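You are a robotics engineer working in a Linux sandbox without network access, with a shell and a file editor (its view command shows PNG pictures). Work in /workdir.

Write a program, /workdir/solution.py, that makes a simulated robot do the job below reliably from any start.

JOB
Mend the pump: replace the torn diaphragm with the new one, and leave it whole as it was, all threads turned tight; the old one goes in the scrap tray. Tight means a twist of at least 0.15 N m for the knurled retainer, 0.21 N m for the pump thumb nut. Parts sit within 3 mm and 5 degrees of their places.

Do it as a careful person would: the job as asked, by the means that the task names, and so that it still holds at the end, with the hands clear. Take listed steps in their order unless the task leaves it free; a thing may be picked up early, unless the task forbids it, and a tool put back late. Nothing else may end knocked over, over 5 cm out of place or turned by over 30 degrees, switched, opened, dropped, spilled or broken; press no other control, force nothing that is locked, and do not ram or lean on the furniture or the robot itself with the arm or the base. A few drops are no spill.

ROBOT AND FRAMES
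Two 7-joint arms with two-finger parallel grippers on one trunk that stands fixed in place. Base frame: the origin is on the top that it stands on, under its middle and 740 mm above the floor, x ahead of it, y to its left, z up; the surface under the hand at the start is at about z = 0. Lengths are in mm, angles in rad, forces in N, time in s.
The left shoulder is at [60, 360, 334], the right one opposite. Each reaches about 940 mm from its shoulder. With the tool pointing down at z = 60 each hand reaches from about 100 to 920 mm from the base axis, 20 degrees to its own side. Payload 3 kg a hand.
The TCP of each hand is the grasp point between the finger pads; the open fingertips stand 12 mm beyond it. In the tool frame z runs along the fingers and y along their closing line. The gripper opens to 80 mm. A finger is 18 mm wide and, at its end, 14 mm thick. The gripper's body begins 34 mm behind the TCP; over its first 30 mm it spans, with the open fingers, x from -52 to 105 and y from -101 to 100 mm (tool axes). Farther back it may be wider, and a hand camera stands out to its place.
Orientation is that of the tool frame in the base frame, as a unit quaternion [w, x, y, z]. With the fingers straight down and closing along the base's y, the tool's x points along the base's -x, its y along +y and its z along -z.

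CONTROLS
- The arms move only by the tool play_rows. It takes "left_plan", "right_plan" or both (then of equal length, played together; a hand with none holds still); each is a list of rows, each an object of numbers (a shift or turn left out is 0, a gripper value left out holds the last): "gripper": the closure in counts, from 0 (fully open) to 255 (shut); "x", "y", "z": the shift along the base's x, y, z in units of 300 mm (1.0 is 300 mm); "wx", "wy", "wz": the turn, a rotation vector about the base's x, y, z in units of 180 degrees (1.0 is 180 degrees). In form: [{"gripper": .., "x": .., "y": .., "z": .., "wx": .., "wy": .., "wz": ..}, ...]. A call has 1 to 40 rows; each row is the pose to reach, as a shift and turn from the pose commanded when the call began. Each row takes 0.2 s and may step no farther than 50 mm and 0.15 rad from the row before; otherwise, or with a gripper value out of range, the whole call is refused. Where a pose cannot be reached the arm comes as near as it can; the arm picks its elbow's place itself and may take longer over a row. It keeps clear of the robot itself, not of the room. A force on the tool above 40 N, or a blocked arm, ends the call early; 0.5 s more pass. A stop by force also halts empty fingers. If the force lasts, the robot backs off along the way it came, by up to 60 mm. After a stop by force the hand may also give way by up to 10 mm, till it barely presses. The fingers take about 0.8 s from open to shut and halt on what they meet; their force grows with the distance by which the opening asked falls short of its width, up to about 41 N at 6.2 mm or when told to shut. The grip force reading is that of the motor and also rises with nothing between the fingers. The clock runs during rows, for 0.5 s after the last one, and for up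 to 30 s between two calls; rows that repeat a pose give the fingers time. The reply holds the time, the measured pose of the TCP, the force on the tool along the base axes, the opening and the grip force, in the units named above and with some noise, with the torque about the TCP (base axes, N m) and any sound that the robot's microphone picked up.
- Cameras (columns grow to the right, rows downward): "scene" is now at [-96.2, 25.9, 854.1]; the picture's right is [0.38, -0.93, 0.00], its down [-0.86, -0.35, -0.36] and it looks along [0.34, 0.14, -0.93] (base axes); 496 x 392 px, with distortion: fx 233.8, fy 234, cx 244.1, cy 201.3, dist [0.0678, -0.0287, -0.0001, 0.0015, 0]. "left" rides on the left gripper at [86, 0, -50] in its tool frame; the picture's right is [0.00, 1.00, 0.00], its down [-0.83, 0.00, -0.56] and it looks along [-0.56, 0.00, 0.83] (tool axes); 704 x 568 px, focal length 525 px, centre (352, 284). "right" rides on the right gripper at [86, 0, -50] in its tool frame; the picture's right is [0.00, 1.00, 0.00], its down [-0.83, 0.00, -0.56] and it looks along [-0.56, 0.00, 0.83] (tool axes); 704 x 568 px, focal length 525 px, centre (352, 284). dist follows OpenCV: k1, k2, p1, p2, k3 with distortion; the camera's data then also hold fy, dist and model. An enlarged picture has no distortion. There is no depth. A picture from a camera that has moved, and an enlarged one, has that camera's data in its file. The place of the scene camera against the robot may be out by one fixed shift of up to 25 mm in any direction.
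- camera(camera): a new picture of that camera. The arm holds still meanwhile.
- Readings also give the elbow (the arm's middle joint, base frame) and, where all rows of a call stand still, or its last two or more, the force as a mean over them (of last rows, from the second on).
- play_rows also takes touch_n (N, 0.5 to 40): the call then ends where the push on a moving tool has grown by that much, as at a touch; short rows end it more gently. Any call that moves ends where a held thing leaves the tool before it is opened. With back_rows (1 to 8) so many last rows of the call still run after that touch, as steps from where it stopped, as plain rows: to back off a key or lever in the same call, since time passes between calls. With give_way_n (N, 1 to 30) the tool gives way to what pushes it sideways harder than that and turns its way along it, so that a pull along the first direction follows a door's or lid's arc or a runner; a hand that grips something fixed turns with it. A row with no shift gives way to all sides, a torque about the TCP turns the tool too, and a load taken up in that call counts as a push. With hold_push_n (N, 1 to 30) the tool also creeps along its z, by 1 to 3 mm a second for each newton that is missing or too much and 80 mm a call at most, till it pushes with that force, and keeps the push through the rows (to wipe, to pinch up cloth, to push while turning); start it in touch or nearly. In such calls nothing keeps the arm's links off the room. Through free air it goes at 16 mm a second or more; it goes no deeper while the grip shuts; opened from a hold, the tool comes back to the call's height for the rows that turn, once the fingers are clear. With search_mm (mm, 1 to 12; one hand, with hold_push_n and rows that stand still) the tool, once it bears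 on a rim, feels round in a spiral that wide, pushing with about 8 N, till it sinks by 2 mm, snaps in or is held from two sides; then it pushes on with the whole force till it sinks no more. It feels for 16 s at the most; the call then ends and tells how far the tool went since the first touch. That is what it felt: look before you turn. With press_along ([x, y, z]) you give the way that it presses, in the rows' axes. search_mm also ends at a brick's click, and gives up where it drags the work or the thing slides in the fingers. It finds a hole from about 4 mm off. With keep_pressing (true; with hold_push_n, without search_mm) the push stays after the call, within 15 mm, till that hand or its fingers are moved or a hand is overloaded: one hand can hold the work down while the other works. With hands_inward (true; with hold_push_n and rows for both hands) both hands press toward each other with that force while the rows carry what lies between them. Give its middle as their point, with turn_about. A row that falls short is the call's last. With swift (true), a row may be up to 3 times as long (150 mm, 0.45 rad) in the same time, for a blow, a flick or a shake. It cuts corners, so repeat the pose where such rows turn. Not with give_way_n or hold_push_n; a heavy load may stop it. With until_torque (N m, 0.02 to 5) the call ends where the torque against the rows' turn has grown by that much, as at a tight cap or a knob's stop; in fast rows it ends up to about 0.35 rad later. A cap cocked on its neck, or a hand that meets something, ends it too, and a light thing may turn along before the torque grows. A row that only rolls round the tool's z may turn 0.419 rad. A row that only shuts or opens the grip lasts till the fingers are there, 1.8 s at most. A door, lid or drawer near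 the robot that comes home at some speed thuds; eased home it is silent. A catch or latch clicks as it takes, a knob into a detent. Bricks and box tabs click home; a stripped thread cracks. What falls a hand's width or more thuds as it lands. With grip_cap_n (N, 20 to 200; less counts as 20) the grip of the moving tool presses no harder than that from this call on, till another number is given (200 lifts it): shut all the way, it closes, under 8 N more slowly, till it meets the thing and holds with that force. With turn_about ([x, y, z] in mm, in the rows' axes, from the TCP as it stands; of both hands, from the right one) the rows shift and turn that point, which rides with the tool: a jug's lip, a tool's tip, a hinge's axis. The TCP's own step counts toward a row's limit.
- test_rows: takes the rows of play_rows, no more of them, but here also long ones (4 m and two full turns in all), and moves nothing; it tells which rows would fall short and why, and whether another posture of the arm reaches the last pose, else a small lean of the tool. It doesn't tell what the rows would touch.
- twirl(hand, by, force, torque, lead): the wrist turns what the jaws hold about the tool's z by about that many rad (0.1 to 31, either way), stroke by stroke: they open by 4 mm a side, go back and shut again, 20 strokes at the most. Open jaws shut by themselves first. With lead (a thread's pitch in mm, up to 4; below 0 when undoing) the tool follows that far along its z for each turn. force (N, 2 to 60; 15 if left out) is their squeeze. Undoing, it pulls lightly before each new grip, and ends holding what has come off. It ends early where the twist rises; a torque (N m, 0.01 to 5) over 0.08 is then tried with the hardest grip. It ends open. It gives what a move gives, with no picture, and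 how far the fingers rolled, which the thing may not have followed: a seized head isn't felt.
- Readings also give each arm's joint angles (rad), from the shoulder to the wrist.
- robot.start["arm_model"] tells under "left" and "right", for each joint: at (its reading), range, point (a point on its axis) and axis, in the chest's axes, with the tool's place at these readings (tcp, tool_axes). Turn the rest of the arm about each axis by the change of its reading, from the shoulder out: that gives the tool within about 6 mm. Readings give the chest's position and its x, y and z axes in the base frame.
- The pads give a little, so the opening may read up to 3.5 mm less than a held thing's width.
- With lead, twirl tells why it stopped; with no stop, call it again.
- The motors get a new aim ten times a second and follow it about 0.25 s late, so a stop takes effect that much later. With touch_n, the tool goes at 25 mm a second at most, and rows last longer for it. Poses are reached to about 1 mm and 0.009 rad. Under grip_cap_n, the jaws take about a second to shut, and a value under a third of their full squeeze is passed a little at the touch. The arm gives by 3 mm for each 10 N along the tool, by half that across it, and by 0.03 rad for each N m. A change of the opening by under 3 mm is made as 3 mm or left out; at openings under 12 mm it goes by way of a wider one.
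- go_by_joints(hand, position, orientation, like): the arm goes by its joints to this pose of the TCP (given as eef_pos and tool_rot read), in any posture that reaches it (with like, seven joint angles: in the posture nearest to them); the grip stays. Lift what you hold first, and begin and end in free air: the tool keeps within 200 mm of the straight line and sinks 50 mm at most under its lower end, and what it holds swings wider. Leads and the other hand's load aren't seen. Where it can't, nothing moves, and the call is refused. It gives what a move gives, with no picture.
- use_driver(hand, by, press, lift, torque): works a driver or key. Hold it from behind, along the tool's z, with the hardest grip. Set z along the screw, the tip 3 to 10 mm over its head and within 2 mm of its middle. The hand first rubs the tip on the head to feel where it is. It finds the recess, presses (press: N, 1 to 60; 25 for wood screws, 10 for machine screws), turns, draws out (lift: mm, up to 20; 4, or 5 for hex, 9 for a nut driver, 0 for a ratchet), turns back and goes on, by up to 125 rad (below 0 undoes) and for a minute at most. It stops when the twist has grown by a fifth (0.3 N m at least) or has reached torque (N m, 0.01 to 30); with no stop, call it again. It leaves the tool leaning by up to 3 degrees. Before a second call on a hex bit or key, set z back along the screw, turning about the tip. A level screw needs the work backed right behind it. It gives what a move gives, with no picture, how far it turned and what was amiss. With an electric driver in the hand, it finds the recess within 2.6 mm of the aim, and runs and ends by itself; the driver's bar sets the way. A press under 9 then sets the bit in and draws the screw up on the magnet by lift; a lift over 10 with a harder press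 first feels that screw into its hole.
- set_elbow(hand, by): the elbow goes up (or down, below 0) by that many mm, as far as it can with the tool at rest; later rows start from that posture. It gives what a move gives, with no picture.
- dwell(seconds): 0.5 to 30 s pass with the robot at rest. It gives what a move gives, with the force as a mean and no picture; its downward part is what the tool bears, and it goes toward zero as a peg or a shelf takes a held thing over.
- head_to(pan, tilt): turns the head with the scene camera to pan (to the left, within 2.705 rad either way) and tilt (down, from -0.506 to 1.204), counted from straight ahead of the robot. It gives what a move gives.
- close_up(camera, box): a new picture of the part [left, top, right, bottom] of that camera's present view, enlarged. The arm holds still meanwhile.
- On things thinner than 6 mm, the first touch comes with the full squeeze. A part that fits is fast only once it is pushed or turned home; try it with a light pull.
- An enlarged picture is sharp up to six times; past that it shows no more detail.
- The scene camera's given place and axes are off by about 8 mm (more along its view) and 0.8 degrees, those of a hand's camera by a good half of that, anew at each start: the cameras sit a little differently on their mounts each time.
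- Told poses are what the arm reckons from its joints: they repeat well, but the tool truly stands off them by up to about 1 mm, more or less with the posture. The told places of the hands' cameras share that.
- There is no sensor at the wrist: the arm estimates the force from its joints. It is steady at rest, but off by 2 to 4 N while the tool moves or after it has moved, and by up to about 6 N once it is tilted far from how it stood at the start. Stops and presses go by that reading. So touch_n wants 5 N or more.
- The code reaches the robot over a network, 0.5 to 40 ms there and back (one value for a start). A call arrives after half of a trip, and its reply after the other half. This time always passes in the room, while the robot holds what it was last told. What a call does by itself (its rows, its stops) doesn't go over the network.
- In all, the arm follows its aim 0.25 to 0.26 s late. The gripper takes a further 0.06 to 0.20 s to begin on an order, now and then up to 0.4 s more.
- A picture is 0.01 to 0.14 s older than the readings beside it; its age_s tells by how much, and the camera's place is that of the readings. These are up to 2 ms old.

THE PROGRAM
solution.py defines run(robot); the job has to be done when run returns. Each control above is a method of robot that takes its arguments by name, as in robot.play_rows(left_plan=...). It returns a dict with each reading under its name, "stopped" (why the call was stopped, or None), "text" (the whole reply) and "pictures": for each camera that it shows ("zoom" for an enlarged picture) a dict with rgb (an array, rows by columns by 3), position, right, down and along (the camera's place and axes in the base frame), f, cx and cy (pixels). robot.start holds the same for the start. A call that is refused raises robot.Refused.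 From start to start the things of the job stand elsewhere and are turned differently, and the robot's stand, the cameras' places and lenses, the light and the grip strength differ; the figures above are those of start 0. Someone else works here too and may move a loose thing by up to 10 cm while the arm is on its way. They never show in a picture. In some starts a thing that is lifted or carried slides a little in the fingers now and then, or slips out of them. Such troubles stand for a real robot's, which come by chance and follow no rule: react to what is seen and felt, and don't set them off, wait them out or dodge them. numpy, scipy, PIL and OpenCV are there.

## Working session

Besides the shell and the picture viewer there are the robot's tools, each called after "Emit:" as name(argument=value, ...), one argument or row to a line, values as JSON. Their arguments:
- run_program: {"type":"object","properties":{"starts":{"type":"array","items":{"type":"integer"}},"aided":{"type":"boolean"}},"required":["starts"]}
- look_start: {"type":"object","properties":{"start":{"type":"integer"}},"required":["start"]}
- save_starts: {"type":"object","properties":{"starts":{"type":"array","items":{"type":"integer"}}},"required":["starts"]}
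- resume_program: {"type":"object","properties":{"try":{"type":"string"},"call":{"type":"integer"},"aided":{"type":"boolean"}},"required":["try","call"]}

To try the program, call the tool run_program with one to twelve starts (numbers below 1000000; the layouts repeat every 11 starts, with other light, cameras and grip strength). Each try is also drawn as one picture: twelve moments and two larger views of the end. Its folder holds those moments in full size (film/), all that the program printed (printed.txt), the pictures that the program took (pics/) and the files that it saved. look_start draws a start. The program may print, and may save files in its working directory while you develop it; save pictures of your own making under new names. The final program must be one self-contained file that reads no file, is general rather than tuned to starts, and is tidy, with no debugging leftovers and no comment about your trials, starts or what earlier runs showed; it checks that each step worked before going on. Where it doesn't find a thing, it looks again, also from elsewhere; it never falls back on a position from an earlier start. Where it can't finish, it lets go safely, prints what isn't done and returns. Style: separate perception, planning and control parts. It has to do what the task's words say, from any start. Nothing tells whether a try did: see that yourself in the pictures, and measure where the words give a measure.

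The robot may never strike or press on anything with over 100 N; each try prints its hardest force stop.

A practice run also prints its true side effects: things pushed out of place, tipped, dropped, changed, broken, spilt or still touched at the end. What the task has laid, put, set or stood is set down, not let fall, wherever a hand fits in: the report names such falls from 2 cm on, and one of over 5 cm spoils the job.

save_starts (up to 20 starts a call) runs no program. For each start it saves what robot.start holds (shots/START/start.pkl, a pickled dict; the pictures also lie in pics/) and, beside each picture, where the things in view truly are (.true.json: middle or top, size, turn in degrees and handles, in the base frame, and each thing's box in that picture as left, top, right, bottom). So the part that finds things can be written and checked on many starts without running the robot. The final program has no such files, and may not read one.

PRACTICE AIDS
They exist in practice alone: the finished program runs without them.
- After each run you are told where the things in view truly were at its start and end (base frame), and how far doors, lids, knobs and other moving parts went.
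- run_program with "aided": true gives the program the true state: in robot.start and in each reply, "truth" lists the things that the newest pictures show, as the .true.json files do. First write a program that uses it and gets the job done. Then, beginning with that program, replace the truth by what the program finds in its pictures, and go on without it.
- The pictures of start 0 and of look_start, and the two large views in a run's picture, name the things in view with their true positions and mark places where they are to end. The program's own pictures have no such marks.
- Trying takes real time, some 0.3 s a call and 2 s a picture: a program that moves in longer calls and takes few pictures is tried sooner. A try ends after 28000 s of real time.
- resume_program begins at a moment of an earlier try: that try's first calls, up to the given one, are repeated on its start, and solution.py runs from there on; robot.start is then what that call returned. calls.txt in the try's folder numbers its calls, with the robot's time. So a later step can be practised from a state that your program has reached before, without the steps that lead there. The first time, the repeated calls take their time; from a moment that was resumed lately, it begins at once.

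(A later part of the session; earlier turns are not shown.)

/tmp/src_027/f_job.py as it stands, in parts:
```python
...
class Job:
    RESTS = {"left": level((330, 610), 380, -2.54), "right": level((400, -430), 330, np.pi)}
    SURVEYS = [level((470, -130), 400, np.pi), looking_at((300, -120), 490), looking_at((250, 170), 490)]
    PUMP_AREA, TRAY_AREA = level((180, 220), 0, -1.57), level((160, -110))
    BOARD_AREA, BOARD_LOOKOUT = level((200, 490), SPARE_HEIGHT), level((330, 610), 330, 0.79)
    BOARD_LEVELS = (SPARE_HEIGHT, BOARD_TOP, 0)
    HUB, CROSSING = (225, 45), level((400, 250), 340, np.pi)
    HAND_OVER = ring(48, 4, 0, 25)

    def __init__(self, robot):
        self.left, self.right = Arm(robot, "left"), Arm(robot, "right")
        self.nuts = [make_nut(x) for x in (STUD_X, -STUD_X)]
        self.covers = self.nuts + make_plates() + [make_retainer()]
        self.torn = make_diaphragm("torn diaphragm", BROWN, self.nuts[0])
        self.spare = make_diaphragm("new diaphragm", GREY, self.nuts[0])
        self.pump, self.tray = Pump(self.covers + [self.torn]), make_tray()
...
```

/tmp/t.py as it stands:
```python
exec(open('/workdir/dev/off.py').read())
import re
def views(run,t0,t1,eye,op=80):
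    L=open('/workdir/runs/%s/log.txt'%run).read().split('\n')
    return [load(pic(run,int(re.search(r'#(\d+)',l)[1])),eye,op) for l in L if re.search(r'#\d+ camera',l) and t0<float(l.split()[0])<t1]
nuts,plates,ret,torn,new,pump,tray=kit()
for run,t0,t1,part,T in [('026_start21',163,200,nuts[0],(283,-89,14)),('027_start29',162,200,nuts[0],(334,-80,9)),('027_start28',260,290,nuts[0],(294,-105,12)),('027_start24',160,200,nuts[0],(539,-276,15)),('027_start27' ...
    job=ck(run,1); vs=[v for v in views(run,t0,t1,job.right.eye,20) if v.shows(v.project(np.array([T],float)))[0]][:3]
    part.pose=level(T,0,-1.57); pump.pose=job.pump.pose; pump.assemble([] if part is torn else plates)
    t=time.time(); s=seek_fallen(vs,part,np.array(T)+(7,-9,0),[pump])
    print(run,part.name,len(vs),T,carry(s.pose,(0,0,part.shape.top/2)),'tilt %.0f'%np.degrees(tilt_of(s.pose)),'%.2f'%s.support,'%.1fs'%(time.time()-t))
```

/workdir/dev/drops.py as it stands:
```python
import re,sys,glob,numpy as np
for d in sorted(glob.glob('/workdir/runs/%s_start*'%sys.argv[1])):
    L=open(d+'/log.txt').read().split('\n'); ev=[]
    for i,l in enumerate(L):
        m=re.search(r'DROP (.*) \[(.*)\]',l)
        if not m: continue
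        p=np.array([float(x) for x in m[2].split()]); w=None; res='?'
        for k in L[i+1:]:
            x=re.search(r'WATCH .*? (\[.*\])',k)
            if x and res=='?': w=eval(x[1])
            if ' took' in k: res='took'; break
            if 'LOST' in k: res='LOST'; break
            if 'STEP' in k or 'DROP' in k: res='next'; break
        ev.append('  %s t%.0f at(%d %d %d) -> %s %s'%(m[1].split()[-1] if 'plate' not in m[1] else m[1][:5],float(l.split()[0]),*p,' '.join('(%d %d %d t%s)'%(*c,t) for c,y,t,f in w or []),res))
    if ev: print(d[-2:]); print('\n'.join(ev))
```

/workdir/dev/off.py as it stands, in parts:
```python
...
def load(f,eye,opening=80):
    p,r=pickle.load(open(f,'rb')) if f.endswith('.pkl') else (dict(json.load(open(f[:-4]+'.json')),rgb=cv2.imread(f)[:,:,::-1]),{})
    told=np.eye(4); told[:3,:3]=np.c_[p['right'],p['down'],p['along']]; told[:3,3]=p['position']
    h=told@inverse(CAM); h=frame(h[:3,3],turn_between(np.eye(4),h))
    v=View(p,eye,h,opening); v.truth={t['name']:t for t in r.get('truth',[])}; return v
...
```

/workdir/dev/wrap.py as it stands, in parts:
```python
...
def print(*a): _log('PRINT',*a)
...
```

```bash
cd /workdir; sed -i 's/HAND_OVER = ring(48, 4, 0, 25)/HAND_OVER = ring(48, 4, 25)/' src/f_job.py; python3 /tmp/t.py; cat dev/wrap.py dev/x_drop.py dev/x_stat.py dev/build.py
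```

```text
# ---- development wrapper ----
import pickle as _pk, zlib as _z, base64 as _b, time as _time, traceback as _tb, builtins as _bi
_LOG=open('log.txt','w'); _T=[0.0]; _N=[0]; _TRUTH={}
def _log(*a): _LOG.write('%7.1f '%_T[0]+' '.join(map(str,a))+'\n'); _LOG.flush()
def print(*a): _log('PRINT',*a)
def _ps(p): return 'None' if p is None else '[%.1f %.1f %.1f] y%.1f t%.1f'%(*p[:3,3],np.degrees(yaw_of(p)),np.degrees(tilt_of(p)))
class _Robot:
    def __init__(s,r): s.r=r; s.start=r.start; s.Refused=r.Refused
    def __getattr__(s,name):
        f=getattr(s.r,name)
        def g(**k):
            _N[0]+=1
            try: r=f(**k)
            except s.Refused as e: _log('   REFUSED',name,str(e)[:300]); raise
            _T[0]=r.get('t',_T[0])
            if r.get('truth'):
                for n in {t['name'] for t in r['truth']}: _TRUTH[n]=[t for t in r['truth'] if t['name']==n]
            h=k.get('hand') or k.get('camera') or ('left' if 'left_plan' in k else 'right')
            if name=='camera': _log('   #%d camera'%_N[0],h)
            elif name=='test_rows':
                if 'every row' not in r['text']: _log('   #%d test'%_N[0],r['text'][:170].replace('\n',' '))
            else:
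                q=r[h+'_tool_rot']; P=frame(r[h+'_eef_pos'],Rotation.from_quat(np.roll(q,-1)).as_rotvec())@Arm.TOOL
                extra=[l[:160] for l in r['text'].split('\n') if not l.startswith(('left_','right_','chest','t:','head pan','stopped','stops so far')) and 'joints allow' not in l]
                _log('   #%d'%_N[0],name[:4],h[0],len(k.get(h+'_plan',[])),''.join(o[0] for o in k if o in('touch_n','until_torque')),_ps(P),'F',r[h+'_ft_force'],'Tz',r[h+'_torque'][2],'w',r[h+'_opening'],
                     (r['stopped'] or '')[:90],extra or '',r[h+'_joint angles'] if len(k.get(h+'_plan',[0]*99))>9 and not k.get('touch_n') and _JQ else '')
            return r
        return g
_JQ=True
persist.__defaults__=(None,4)
_NAMES={'pump':'pump body','thumb nut':'pump thumb nut','retainer':'knurled retainer','scrap tray':'pump scrap'}
def _truth(thing):
    ts=_TRUTH.get(_NAMES.get(thing.name,thing.name),[]); out=[]
    for t in ts:
        c=np.array((t.get('centre') or t.get('top'))[:2],float); y=np.radians(t['yaw'])
        if thing.name=='pump': c-=45*heading(y)
        if thing.name=='pump head': c+=10*heading(y+np.pi/2)
        out.append((distance(c,place_of(thing.pose)),'TRUTH [%.1f %.1f %s] y%.0f t%s'%(*c,t.get('foot_top_z',[0])[0],t['yaw'],t.get('tilt'))))
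    return min(out)[1] if out else ''
def _wrap(cls,name,after=None):
    f=getattr(cls,name)
    def g(s,*a,**k):
        if not after: _log(name,*[x.name for x in a if hasattr(x,'name')])
        r=f(s,*a,**k)
        if after: after(s,a,r)
        return r
    setattr(cls,name,g)
for _n in('survey','wheel','recover','review_pump','locate','take_off','pick_up','pick_up_close','park','scrap','fit','push_home','inspect','retighten','finish'): _wrap(Job,_n)
for _n in('find','expect','measure'): _wrap(Job,_n,lambda s,a,r,n=_n:_log(' '+n,a[1].name,_ps(a[1].pose),_truth(a[1]),np.round(a[0].eye.mount[:3,3],1) if n!='expect' else ''))
_wrap(Job,'see_hold',lambda s,a,r:_log(' hold',_ps(a[0].hold),'->',_ps(a[0].pose@a[0].hold),_truth(a[0].held)))
_wrap(Arm,'take',lambda s,a,r:_log(' took',_ps(s.hold)))
for _n in('undo','start','do_up','tighten'): _wrap(Spanner,_n,lambda s,a,r,n=_n:_log(' '+n,r,'turns %.2f'%s.thread.turns))
_seek_near=seek_near
def seek_near(view,thing,guess,radius=12.0):
    s=_seek_near(view,thing,guess,radius); _log('   seek_near',thing.name,'None' if not s else _ps(s.pose)+' sup %.2f n %d'%(s.support,sum(m.expected for m in s.matches))); return s
class _Pickler(_pk.Pickler):
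    def persistent_id(s,o):
        if isinstance(o,_Robot): return 'robot'
        if isinstance(o,type) and globals().get(o.__name__) is o: return o.__name__
def _save(job,i):
    import io; f=io.BytesIO(); m=job.floor.map; job.floor.map=np.clip(m,-120,120).round().astype(np.int8); _Pickler(f).dump(job); job.floor.map=m
    open('ck%02d_%d.bin'%(i,_N[0]),'wb').write(_z.compress(f.getvalue()))
def _load(robot,blob):
    import io
    class U(_pk.Unpickler):
        def persistent_load(s,p): return robot if p=='robot' else globals()[p]
    job=U(io.BytesIO(_z.decompress(_b.b64decode(blob)))).load(); job.floor.map=job.floor.map.astype(np.float32); return job
def run(robot):
    robot=_Robot(robot)
    if _RESUME: job=_load(robot,_RESUME[2]); _N[0]=_RESUME[1]
    else: job=Job(robot)
    steps=job.steps()
    try:
        for i,(name,step) in enumerate(steps):
            if _RESUME and i<_RESUME[0] or i in _SKIP: continue
            if i>=_UNTIL: break
            _log('STEP',i,name,'cpu %.0f'%_time.process_time())
            if i: _save(job,i)
            step()
        else: print('The pump is mended.')
        _EXTRA(job)
    except Lost as e: print('Giving up at',i,name,e)
    except Exception: print(_tb.format_exc()); return
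    if _UNTIL>50: job.finish()
    _log('END cpu %.0f'%_time.process_time())
def _EXTRA(job): pass

# ---- drop injection (development only) ----
_DROP=[None]; _RNG=[None]; _WATCH=[None,None]; _P=0.75; _MAXDROPS=2; _COUNT={}
_take0=Arm.take
def _take(s,part):
    _take0(s,part)
    if _RNG[0] is None: _RNG[0]=np.random.default_rng(int(abs(s.robot.start['pictures']['scene']['position'][0])*1000))
    g=_RNG[0]; _DROP[0]=None
    if g.random()<_P and _COUNT.get(id(part),0)<_MAXDROPS and _WANT(s,part):
        _DROP[0]=int(g.integers(1,7) if g.random()<0.35 else g.integers(1,26 if s.side=='right' else 60))
def _WANT(s,part): return True
Arm.take=_take
_order0=Arm._order
def _order(s,control,**k):
    rows=k.get(s.side+'_plan')
    if control.__name__=='g' and _DROP[0] is not None and rows and s.held:
        if k.get('touch_n'): _DROP[0]=None
        elif _DROP[0]<len(rows):
            n=_DROP[0]; _DROP[0]=None; rows=(rows+[rows[-1]]*3)[:n+4]; rows=[dict(r) for r in rows]
            for r in rows[n:]: r['gripper']=255*(1-(s.held.width+5)/80)
            _COUNT[id(s.held)]=_COUNT.get(id(s.held),0)+1; _WATCH[:]=[s.held,None]
            r=rows[min(n+1,len(rows)-1)]; _log('DROP',s.held.name,np.round(s.aim[:3,3]+300*np.array([r['x'],r['y'],r['z']])))
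            _order0(s,control,**{s.side+'_plan':rows}); _order0(s,control,**{s.side+'_plan':[{'gripper':255*(1-(s.held.width-8)/80)}]})
            return 'the held thing left the tool'
        else: _DROP[0]-=len(rows)
    return _order0(s,control,**k)
Arm._order=_order
_look0=Arm.look
def _look(s):
    v=_look0(s); p=_WATCH[0]
    if p is not None:
        t=str([(t.get('centre'),t.get('yaw'),t.get('tilt'),t.get('foot_top_z')) for t in _TRUTH.get(_NAMES.get(p.name,p.name),[])])
        if t!=_WATCH[1]: _WATCH[1]=t; _log('WATCH',p.name,t)
    return v
Arm.look=_look
_pl=plan_lookouts
def plan_lookouts(floor,place): return _pl(floor,place)[:3]
persist.__defaults__=(None,3)
_tr=Job.transfer
def _transfer(s,arm,part,deliver):
    try: _tr(s,arm,part,deliver)
    except Lost as e:
        _log('LOST',part.name,e); _DROP[0]=None
        with suppress(Trouble): s.withdraw(arm)
        s.drop_from_table(part); s.pump.assemble(s.pump.without(part))
Job.transfer=_transfer
def _is8(job): return distance(place_of(job.home),(229,124))<15
def _WANT(s,part): return not _L8[0]
_L8=[False]
def _curve(job,part,n,step,back):
    arm,pump=job.right,job.pump
    job.approach(arm,[grip_on_pump(pump,part)]); arm.play([part.width+PLAY]); job.expect(arm.look(),pump); arm.descend(grip_on_pump(pump,part))
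    sp=Spanner(arm,part,pump.seat_of(part)); g=sp._grip(-part.thread.sweep/2)
    def yaws(): arm.look(); return [t['yaw'] for t in _TRUTH.get(_NAMES[part.name],[])]+[t['yaw'] for t in _TRUTH.get('pump body',[])]
    _log('CURVE',part.name,yaws())
    for k,d in enumerate([0.1]*4+[0.5]*back+[-step]*n):
        arm.play(sp._reach_round(g)+[0.0]); t0=arm.twist
        arm.play(sp._roll(g,d,step=0.1)); t1=arm.twist; e=yaw_of(inverse(arm.aim)@arm.pose)
        arm.play([part.width+10]); t2=arm.twist; e-=yaw_of(inverse(arm.aim)@arm.pose)
        _log('CURVE %.2f  %.2f %.2f %.2f  twist %.2f give %.2f'%(d,t0,t1,t2,t1-t2,e/0.03),yaws() if k%2 else '')
    job.withdraw(arm)
_to=Job.take_off
def _take_off(s,part):
    if _is8(s):
        _L8[0]=True
        if part is s.nuts[0]: _curve(s,part,26,0.2,2)
        if part.name=='retainer': _curve(s,part,22,0.15,1); raise Exception('done')
    _to(s,part)
Job.take_off=_take_off
# build.py final | dev [until=N] [resume=runs/X/ckNN_C.bin] [extra=file] [skip=1,2]
import sys,glob,base64,re
src=''.join(open(f).read() for f in sorted(glob.glob('/workdir/src/*.py')))
if sys.argv[1]=='dev':
    o=dict(a.split('=') for a in sys.argv[2:]); res=None
    if 'resume' in o:
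        i,c=re.search(r'ck(\d+)_(\d+)',o['resume']).groups(); res=(int(i),int(c),base64.b64encode(open(o['resume'],'rb').read()).decode()); print('resume step',i,'call',c)
    src+=open('/workdir/dev/wrap.py').read()+'_UNTIL=%s\n_SKIP=[%s]\n_RESUME=%r\n'%(o.get('until',99),o.get('skip',''),res)
    if 'extra' in o: src+=open(o['extra']).read()
open('/workdir/solution.py','w').write(src); compile(src,'s','exec'); print(len(src),'bytes')Traceback (most recent call last):
  File "/tmp/t.py", line 8, in <module>
    job=ck(run,1); vs=[v for v in views(run,t0,t1,job.right.eye,20) if v.shows(v.project(np.array([T],float)))[0]][:3]
                                  ~~~~~^^^^^^^^^^^^^^^^^^^^^^^^^^^^
  File "/tmp/t.py", line 4, in views
    L=open('/workdir/runs/%s/log.txt'%run).read().split('\n')
      ~~~~^^^^^^^^^^^^^^^^^^^^^^^^^^^^^^^^
FileNotFoundError: [Errno 2] No such file or directory: '/workdir/runs/<function run at 0x7fe15aaf5bc0>/log.txt'
```

```bash
cd /workdir; sed -i 's/^for run,t0/for R,t0/; s/job=ck(run,1)/job=ck(R,1)/; s/views(run,t0,t1,job/views(R,t0,t1,job/; s/print(run,/print(R,/' /tmp/t.py; python3 /tmp/t.py
```

```text
026_start21 thumb nut 3 (283, -89, 14) [282.78 -89.17  14.09] tilt 90 0.73 1.9s
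027_start29 thumb nut 2 (334, -80, 9) [334.11 -79.71   8.68] tilt 180 0.75 1.3s
027_start28 thumb nut 2 (294, -105, 12) [ 310.94 -124.29    9.29] tilt 16 0.83 1.3s
027_start24 thumb nut 2 (539, -276, 15) [ 514.99 -279.03    9.9 ] tilt 91 0.36 1.2s
027_start27 thumb nut 3 (226, 27, 22) [226.56  27.13  25.55] tilt 90 0.65 5.2s
027_start25 chamber plate 3 (308, -122, 17) [ 307.46 -123.86   17.74] tilt 17 0.83 3.7s
027_start23 torn 3 (217, 101, 90) [218.28  99.05  88.86] tilt 29 0.45 4.0s
027_start32 retainer 3 (372, -62, 14) [370.49 -61.03  16.03] tilt 45 0.60 1.2s
```

```bash
cd /workdir; for s in 11 12 13 14 15 16 17 18 19 20 21; do grep -H -B3 "slipped out" runs/026_start$s/log.txt | cut -c1-150 | sed 's/runs\/026_start//; s/\/log.txt//'; done; python3 dev/drops.py 027 | cut -c1-170 | grep -v "nut\|retainer" | head -60
```

```text
14-  486.9  undo None turns 0.00
14-  486.9  took [0.0 0.0 -15.0] y0.0 t0.0
14-  488.0    #200 play r 7  [214.0 96.3 146.1] y-18.4 t0.2 F [-0.8, -0.7, 0.1] Tz -0.05 w 17.6 stopped in row 4 (right hand): t
14:  488.0 PRINT Trouble: the retainer slipped out of the fingers.
--
14-  673.3    #315 play r 1  [495.1 -89.9 14.7] y-89.7 t0.3 F [0.8, -1.4, 1.5] Tz 0.02 w 25.9   
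14-  673.3  took [0.1 0.0 -14.7] y0.0 t0.0
14-  674.9    #316 play r 13  [495.1 -90.1 101.6] y-89.7 t0.3 F [0.1, -0.1, 0.6] Tz -0.1 w 17.6 stopped in row 7 (right hand): t
14:  674.9 PRINT Trouble: the retainer slipped out of the fingers.
21-  153.0    #58 play r 3  [220.6 79.1 185.5] y-2.5 t0.1 F [-2.5, 0.1, -1.7] Tz -0.19 w 28.1   
21-  153.0 park thumb nut
21-  158.7    #60 play r 20  [287.3 -99.2 95.5] y-89.7 t0.1 F [-1.9, -1.2, 1.0] Tz 0.16 w 19.9 stopped in row 20 (right hand): t
21:  158.7 PRINT Trouble: the thumb nut slipped out of the fingers.
22
  head t387 at(247 144 170) -> (237 144 121 t0) took
  head t401 at(247 144 170) -> (237 144 121 t0) took
23
  valve t438 at(218 103 170) -> (219 104 103 t0) took
  valve t456 at(321 -131 51) -> (321 -131 29 t0) took
  chamb t506 at(219 102 156) -> (218 103 90 t0) took
  chamb t521 at(218 102 185) -> (219 104 90 t0) took
  diaphragm t788 at(218 102 171) -> (219 104 80 t0) took
  diaphragm t816 at(218 103 156) -> (217 101 90 t27) LOST
24
  gasket t408 at(266 2 185) -> (257 15 144 t0) LOST
25
  gasket t379 at(212 105 185) -> (212 107 109 t0) took
  gasket t399 at(368 -170 153) -> (368 -169 22 t0) took
  chamb t483 at(349 -150 185) -> (308 -122 17 t17) LOST
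  diaphragm t825 at(212 106 185) -> (209 103 90 t29) LOST
26
  head t354 at(408 -160 45) ->  LOST
27
  head t352 at(241 117 170) -> (232 115 121 t0) took
  head t369 at(240 78 185) -> (232 115 121 t0) took
  gasket t409 at(287 -100 105) -> (287 -100 39 t0) LOST
  valve t469 at(376 -110 130) -> (375 -111 5 t0) took
  chamb t530 at(375 -110 165) -> (361 -96 17 t0) LOST
  diaphragm t836 at(193 24 185) -> (130 15 21 t50) LOST
28
  head t325 at(400 -120 28) ->  LOST
29
31
  head t384 at(288 -100 149) -> (294 -101 10 t0) took
  head t416 at(303 -96 99) -> (294 -100 10 t0) took
  valve t499 at(287 -99 134) -> (288 -101 29 t0) took
  chamb t559 at(286 -100 64) -> (286 -100 41 t0) took
  diaphragm t816 at(192 -83 176) -> (164 -119 6 t0) LOST
32
  head t320 at(229 95 185) -> (218 131 121 t0) took
  head t337 at(240 -140 185) -> (355 -95 10 t180) took
  gasket t404 at(226 133 156) -> (229 132 109 t0) took
  gasket t423 at(350 -158 185) -> (332 -160 22 t0) LOST
  valve t479 at(408 -70 27) -> (459 -153 5 t0) took
  valve t544 at(458 -151 156) ->  LOST
  chamb t568 at(416 -80 64) -> (412 -82 13 t10) LOST
```

```bash
cd /workdir; grep -H "Trouble" runs/026_start*/log.txt | cut -c1-130 | sed 's/runs\/026_start//; s/\/log.txt//' | head -40; grep -h "left the tool\|held thing" runs/02[1-6]_start*/log.txt runs/02[1-6]_start*/printed.txt 2>/dev/null | wc -l; grep -H " hold " runs/026_start{11,13,14,21}/log.txt | awk '{print $1,$2,$4,$5,$6,$8}' | sed 's/runs\/026_start//; s/\/log.txt//' | tr '\n' ';'
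```

```text
11:  565.4 PRINT Trouble: the views of the new diaphragm do not agree.
11: 1561.0 PRINT Trouble: the right arm did not get there: out of reach.
11: 1564.8 PRINT Trouble: the right arm did not get there: out of reach.
11: 1588.4 PRINT Trouble: the right arm did not get there: out of reach.
14:  488.0 PRINT Trouble: the retainer slipped out of the fingers.
14:  674.9 PRINT Trouble: the retainer slipped out of the fingers.
14:  701.4 PRINT Trouble: the retainer is held askew.
15:  652.3 PRINT Trouble: the fingers shut to 18 mm, not 26 mm.
15:  671.6 PRINT Trouble: the right arm did not get there: stopped in row 3 (right hand): the arm was blocke
15:  691.7 PRINT Trouble: the right arm did not get there: stopped in row 3 (right hand): the arm was blocke
15:  710.9 PRINT Trouble: the right arm did not get there: stopped in row 3 (right hand): the arm was blocke
17:  860.7 PRINT Trouble: the fingers shut to 40 mm, not 48 mm.
18:  836.1 PRINT Trouble: the fingers met something on their way down.
18:  851.8 PRINT Trouble: the right arm did not get there: stopped in row 8 (right hand): the force on the t
18:  867.0 PRINT Trouble: the right arm did not get there: stopped in row 15 (right hand): the force on the 
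18:  880.2 PRINT Trouble: the right arm did not get there: stopped in row 15 (right hand): the force on the 
20:  576.1 PRINT Trouble: the left arm did not get there: out of reach.
21:  158.7 PRINT Trouble: the thumb nut slipped out of the fingers.
21:  252.5 PRINT Trouble: the thumb nut is not as expected.
21:  272.1 PRINT Trouble: the thumb nut is not as expected.
21:  294.2 PRINT Trouble: the thumb nut is not as expected.
18
11: 887.7 [0.1 0.1 -16.8] t0.8;11: 898.6 [0.2 0.2 -17.0] t1.3;11: 921.7 [-0.4 0.2 -13.2] t0.1;11: 932.0 [-0.4 -0.0 -13.2] t0.2;11: 952.9 [-0.1 0.2 -4.1] t0.4;11: 962.0 [-0.4 -0.1 -4.8] t1.2;11: 983.9 [-0.4 0.2 -13.6] t0.2;11: 992.9 [-0.4 -0.1 -13.7] t0.3;13: 847.4 [0.2 0.4 -17.4] t0.4;13: 859.0 [0.3 0.7 -17.1] t0.6;13: 879.8 [0.1 0.7 -18.8] t0.1;13: 890.0 [-0.1 0.7 -19.0] t0.2;13: 911.0 [1.0 0.7 -5.1] t1.0;13: 923.0 [1.0 0.6 -5.5] t1.8;13: 944.9 [1.3 0.5 -13.5] t0.4;13: 958.1 [1.1 0.4 -13.5] t0.3;14: 918.5 [0.3 -0.3 -17.3] t0.7;14: 929.9 [0.1 -0.6 -17.4] t1.0;14: 950.9 [-0.5 -0.4 -12.9] t0.5;14: 961.0 [-0.7 -0.8 -12.9] t0.4;14: 981.6 [-0.6 -0.6 -5.0] t0.4;14: 990.6 [-0.7 -0.7 -5.3] t1.0;14: 1011.4 [-1.4 -0.4 -13.8] t0.2;14: 1020.0 [-1.4 -0.3 -13.5] t0.3;
```

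```bash
cd /workdir; ls runs/026_start14; cat runs/026_start14/printed.txt | head -20; grep -n "took" runs/026_start11/log.txt | head -30 | cut -c1-80; python3 - <<'E'
import json,glob
d=json.load(open(glob.glob('/workdir/shots/0/pics/*left.true.json')[0]))
for t in d if isinstance(d,list) else d.get('things',d): print(str(t)[:330])
E
```

```text
calls.txt
ck01_34.bin
ck02_67.bin
ck03_99.bin
ck04_115.bin
ck05_131.bin
ck06_147.bin
ck07_163.bin
ck08_223.bin
ck09_240.bin
ck10_289.bin
ck11_308.bin
ck12_444.bin
ck13_465.bin
ck14_485.bin
ck15_505.bin
ck16_525.bin
ck17_617.bin
ck18_716.bin
ck19_735.bin
ck20_756.bin
film
film.png
log.txt
pics
printed.txt
solution.py
90:  152.3  took [0.0 0.0 -15.0] y0.0 t0.0
132:  251.3  took [0.0 0.0 -15.0] y0.0 t0.0
156:  278.2  took [-0.1 0.0 -14.0] y0.0 t0.0
179:  304.2  took [0.2 0.0 -4.7] y0.0 t0.0
202:  329.9  took [-0.1 0.0 -12.9] y0.0 t0.0
225:  357.1  took [0.1 0.0 -17.7] y0.0 t0.0
281:  493.5  took [-0.0 0.0 -15.0] y0.0 t0.0
304:  520.4  took [-0.0 0.0 -7.1] y0.0 t0.0
385:  600.3  took [-0.6 0.0 -4.2] y0.0 t0.0
421:  660.1  took [0.1 0.0 -6.9] y0.0 t0.0
449:  690.0  took [-0.3 0.0 -15.0] y0.0 t0.0
568:  880.6  took [0.1 0.0 -17.1] y0.0 t0.0
598:  914.7  took [-0.0 0.0 -13.8] y0.0 t0.0
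629:  946.3  took [-0.1 0.0 -4.9] y0.0 t0.0
660:  977.3  took [0.3 0.0 -14.0] y0.0 t0.0
691: 1007.7  took [0.2 0.0 -14.4] y0.0 t0.0
859: 1225.2  took [-0.0 0.0 -15.2] y0.0 t0.0
{'name': 'pump body', 'centre': [163.0, 174.0, 71.0], 'size': [220.0, 110.0, 142.0], 'yaw': -131.0, 'tilt': 0, 'foot_top_z': [0.0, 142.0]}
{'name': 'chamber plate', 'centre': [192.0, 208.0, 90.0], 'size': [112.0, 56.0, 16.0], 'yaw': -131.0, 'tilt': 0, 'foot_top_z': [82.0, 98.0]}
{'name': 'head gasket', 'centre': [192.0, 208.0, 109.0], 'size': [112.0, 56.0, 4.0], 'yaw': -131.0, 'tilt': 0, 'foot_top_z': [107.0, 111.0]}
{'name': 'pump head', 'centre': [185.0, 214.0, 121.0], 'size': [112.0, 70.0, 20.0], 'yaw': -131.0, 'tilt': 0, 'foot_top_z': [111.0, 131.0]}
{'name': 'pump thumb nut', 'centre': [221.0, 241.0, 139.0], 'size': [29.0, 29.0, 17.0], 'yaw': -131.0, 'tilt': 0, 'foot_top_z': [131.0, 148.0]}
{'name': 'pump thumb nut', 'centre': [163.0, 175.0, 139.0], 'size': [29.0, 29.0, 17.0], 'yaw': -131.0, 'tilt': 0, 'foot_top_z': [131.0, 148.0]}
{'name': 'pump scrap', 'top': [162.0, -61.0, 4.0], 'size': [124.0, 124.0], 'yaw': -120.0}
{'name': 'pump leaflet', 'centre': [444.0, 209.0, 133.0], 'size': [420.0, 193.0, 265.0], 'yaw': -76.0, 'tilt': 0, 'foot_top_z': [0.0, 265.0], 'box': [0, 0, 217, 312]}
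```

```bash
cd /workdir; for s in 30 41; do grep CURVE runs/027_start$s/log.txt | cut -c9-100 | awk '{printf "%s | ", $0; if (NR%2==0) print ""}' | sed 's/CURVE //g' | tr -s ' ' | awk 'NR<4||(NR>9&&NR<18)||NR>21'; echo; done; grep -h "gripper_force\|grip" runs/027_start30/calls.txt | head -3 | cut -c1-200
```

```text
thumb nut [-83.0, -83.0, -83.0] | 0.10 -0.05 -0.37 0.00 twist -0.37 give -0.28 | 
0.10 -0.10 -0.43 -0.15 twist -0.28 give -0.33 [-83.0, -73.0, -83.0] | 0.10 -0.19 -0.34 -0.11 twist -0.23 give -0.28 | 
0.10 -0.19 -0.36 -0.19 twist -0.17 give -0.09 [-83.0, -63.0, -83.0] | 0.50 -0.09 0.03 0.00 twist 0.03 give 0.00 | 
-0.20 -0.02 0.20 -0.16 twist 0.36 give 0.61 [-83.0, -83.0, -83.0] | -0.20 -0.11 0.08 -0.20 twist 0.28 give 0.61 | 
-0.20 -0.12 0.20 -0.14 twist 0.34 give 0.28 [-83.0, -83.0, -83.0] | -0.20 -0.10 0.20 -0.16 twist 0.36 give 0.28 | 
-0.20 -0.12 0.35 -0.03 twist 0.38 give 0.28 [-83.0, -83.0, -83.0] | -0.20 -0.14 0.19 -0.14 twist 0.33 give 0.28 | 
-0.20 -0.12 0.29 -0.01 twist 0.30 give 0.28 [-83.0, -83.0, -83.0] | -0.20 -0.10 0.23 -0.06 twist 0.29 give 0.38 | 
-0.20 -0.15 0.25 -0.01 twist 0.26 give 0.43 [-83.0, -83.0, -83.0] | -0.20 0.09 0.19 -0.08 twist 0.27 give 0.28 | 
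-0.20 -0.04 0.20 -0.13 twist 0.33 give 0.33 [-83.0, -83.0, -83.0] | -0.20 -0.11 0.30 -0.06 twist 0.36 give 0.33 | 
-0.20 -0.04 0.24 -0.11 twist 0.35 give 0.33 [-83.0, -83.0, -83.0] | -0.20 -0.14 0.15 -0.11 twist 0.26 give 0.33 | 
-0.20 0.00 0.20 -0.12 twist 0.32 give 0.28 [-83.0, -83.0, -83.0] | retainer [-83.0, -83.0] | 
-0.15 0.02 0.04 -0.07 twist 0.11 give 0.05 | -0.15 -0.04 -0.09 -0.18 twist 0.09 give 0.00 [-74.0, -83.0] | 
-0.15 -0.04 -0.03 -0.11 twist 0.08 give 0.28 | -0.15 -0.15 0.03 -0.11 twist 0.14 give 0.00 [-84.0, -83.0] | 
-0.15 -0.07 0.30 0.05 twist 0.25 give 0.28 | -0.15 0.07 -0.06 -0.10 twist 0.04 give 0.00 [-91.0, -83.0] | 
-0.15 -0.14 0.16 -0.15 twist 0.31 give 0.33 | -0.15 -0.19 0.10 -0.12 twist 0.22 give 0.28 [-93.0, -83.0] | 
-0.15 -0.12 0.05 -0.12 twist 0.17 give 0.33 | -0.15 -0.01 0.13 -0.12 twist 0.25 give 0.28 [-94.0, -83.0] | 
-0.15 -0.11 0.09 -0.10 twist 0.19 give 0.28 | -0.15 0.14 0.31 0.01 twist 0.30 give 0.28 [-94.0, -83.0] | 
-0.15 -0.02 0.18 0.03 twist 0.15 give 0.33 | -0.15 0.01 0.15 -0.05 twist 0.20 give 0.28 [-94.0, -83.0] | 
-0.15 0.13 0.19 -0.04 twist 0.23 give 0.24 | -0.15 0.00 0.26 -0.09 twist 0.35 give 0.38 [-95.0, -83.0] | 
-0.15 0.10 0.35 -0.01 twist 0.36 give 0.28 | -0.15 0.05 0.34 -0.02 twist 0.36 give 0.42 [-95.0, -83.0] | 
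-0.15 -0.09 0.33 -0.06 twist 0.39 give 0.33 | 

thumb nut [-83.0, -83.0, -83.0] | 0.10 0.37 -0.08 0.17 twist -0.25 give -0.24 | 
0.10 0.17 0.06 0.31 twist -0.25 give -0.24 [-83.0, -82.0, -83.0] | 0.10 0.33 -0.14 0.22 twist -0.36 give -0.56 | 
0.10 0.26 -0.16 0.11 twist -0.27 give -0.24 [-83.0, -72.0, -83.0] | 0.50 0.22 0.17 0.17 twist 0.00 give 0.00 | 
-0.20 0.20 0.49 0.13 twist 0.36 give 0.28 [-83.0, -82.0, -83.0] | -0.20 0.34 0.53 0.27 twist 0.26 give 0.33 | 
-0.20 0.14 0.53 0.18 twist 0.35 give 0.33 [-83.0, -82.0, -83.0] | -0.20 0.24 0.44 0.23 twist 0.21 give 0.28 | 
-0.20 -0.01 0.41 0.13 twist 0.28 give 0.00 [-83.0, -82.0, -83.0] | -0.20 0.16 0.43 0.12 twist 0.31 give 0.38 | 
-0.20 0.27 0.59 0.24 twist 0.35 give 0.28 [-83.0, -83.0, -83.0] | -0.20 0.28 0.67 0.39 twist 0.28 give 0.28 | 
-0.20 0.43 0.60 0.35 twist 0.25 give 0.28 [-83.0, -83.0, -83.0] | -0.20 0.30 0.55 0.18 twist 0.37 give 0.28 | 
-0.20 0.29 0.53 0.18 twist 0.35 give 0.33 [-83.0, -83.0, -83.0] | -0.20 0.12 0.43 0.12 twist 0.31 give 0.00 | 
-0.20 0.15 0.35 0.11 twist 0.24 give 0.28 [-83.0, -83.0, -83.0] | -0.20 0.11 0.37 0.08 twist 0.29 give 0.28 | 
-0.20 0.29 0.48 0.13 twist 0.35 give 0.28 [-83.0, -83.0, -83.0] | retainer [-83.0, -83.0] | 
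-0.15 0.28 0.12 0.08 twist 0.04 give 0.00 | -0.15 0.27 0.10 0.03 twist 0.07 give 0.00 [-74.0, -83.0] | 
-0.15 0.25 0.53 0.34 twist 0.19 give 0.09 | -0.15 0.24 0.35 0.21 twist 0.14 give 0.00 [-83.0, -83.0] | 
-0.15 0.16 0.19 0.07 twist 0.12 give 0.19 | -0.15 0.31 0.15 0.10 twist 0.05 give 0.00 [-86.0, -83.0] | 
-0.15 0.43 0.54 0.32 twist 0.22 give 0.28 | -0.15 0.13 0.11 0.02 twist 0.09 give 0.28 [-88.0, -83.0] | 
-0.15 0.40 0.30 0.22 twist 0.08 give -0.00 | -0.15 0.33 0.53 0.32 twist 0.21 give 0.28 [-89.0, -83.0] | 
-0.15 0.24 0.49 0.28 twist 0.21 give 0.38 | -0.15 0.27 0.61 0.42 twist 0.19 give 0.28 [-90.0, -83.0] | 
-0.15 0.07 0.32 0.14 twist 0.18 give 0.19 | -0.15 0.24 0.46 0.28 twist 0.18 give 0.33 [-90.0, -83.0] | 
-0.15 0.12 0.60 0.36 twist 0.24 give 0.09 | -0.15 0.58 0.47 0.38 twist 0.09 give 0.00 [-92.0, -83.0] | 
-0.15 0.37 0.48 0.21 twist 0.27 give 0.33 | -0.15 0.21 0.48 0.23 twist 0.25 give 0.28 [-93.0, -83.0] | 
-0.15 0.21 0.39 0.10 twist 0.29 give 0.28 | 
```

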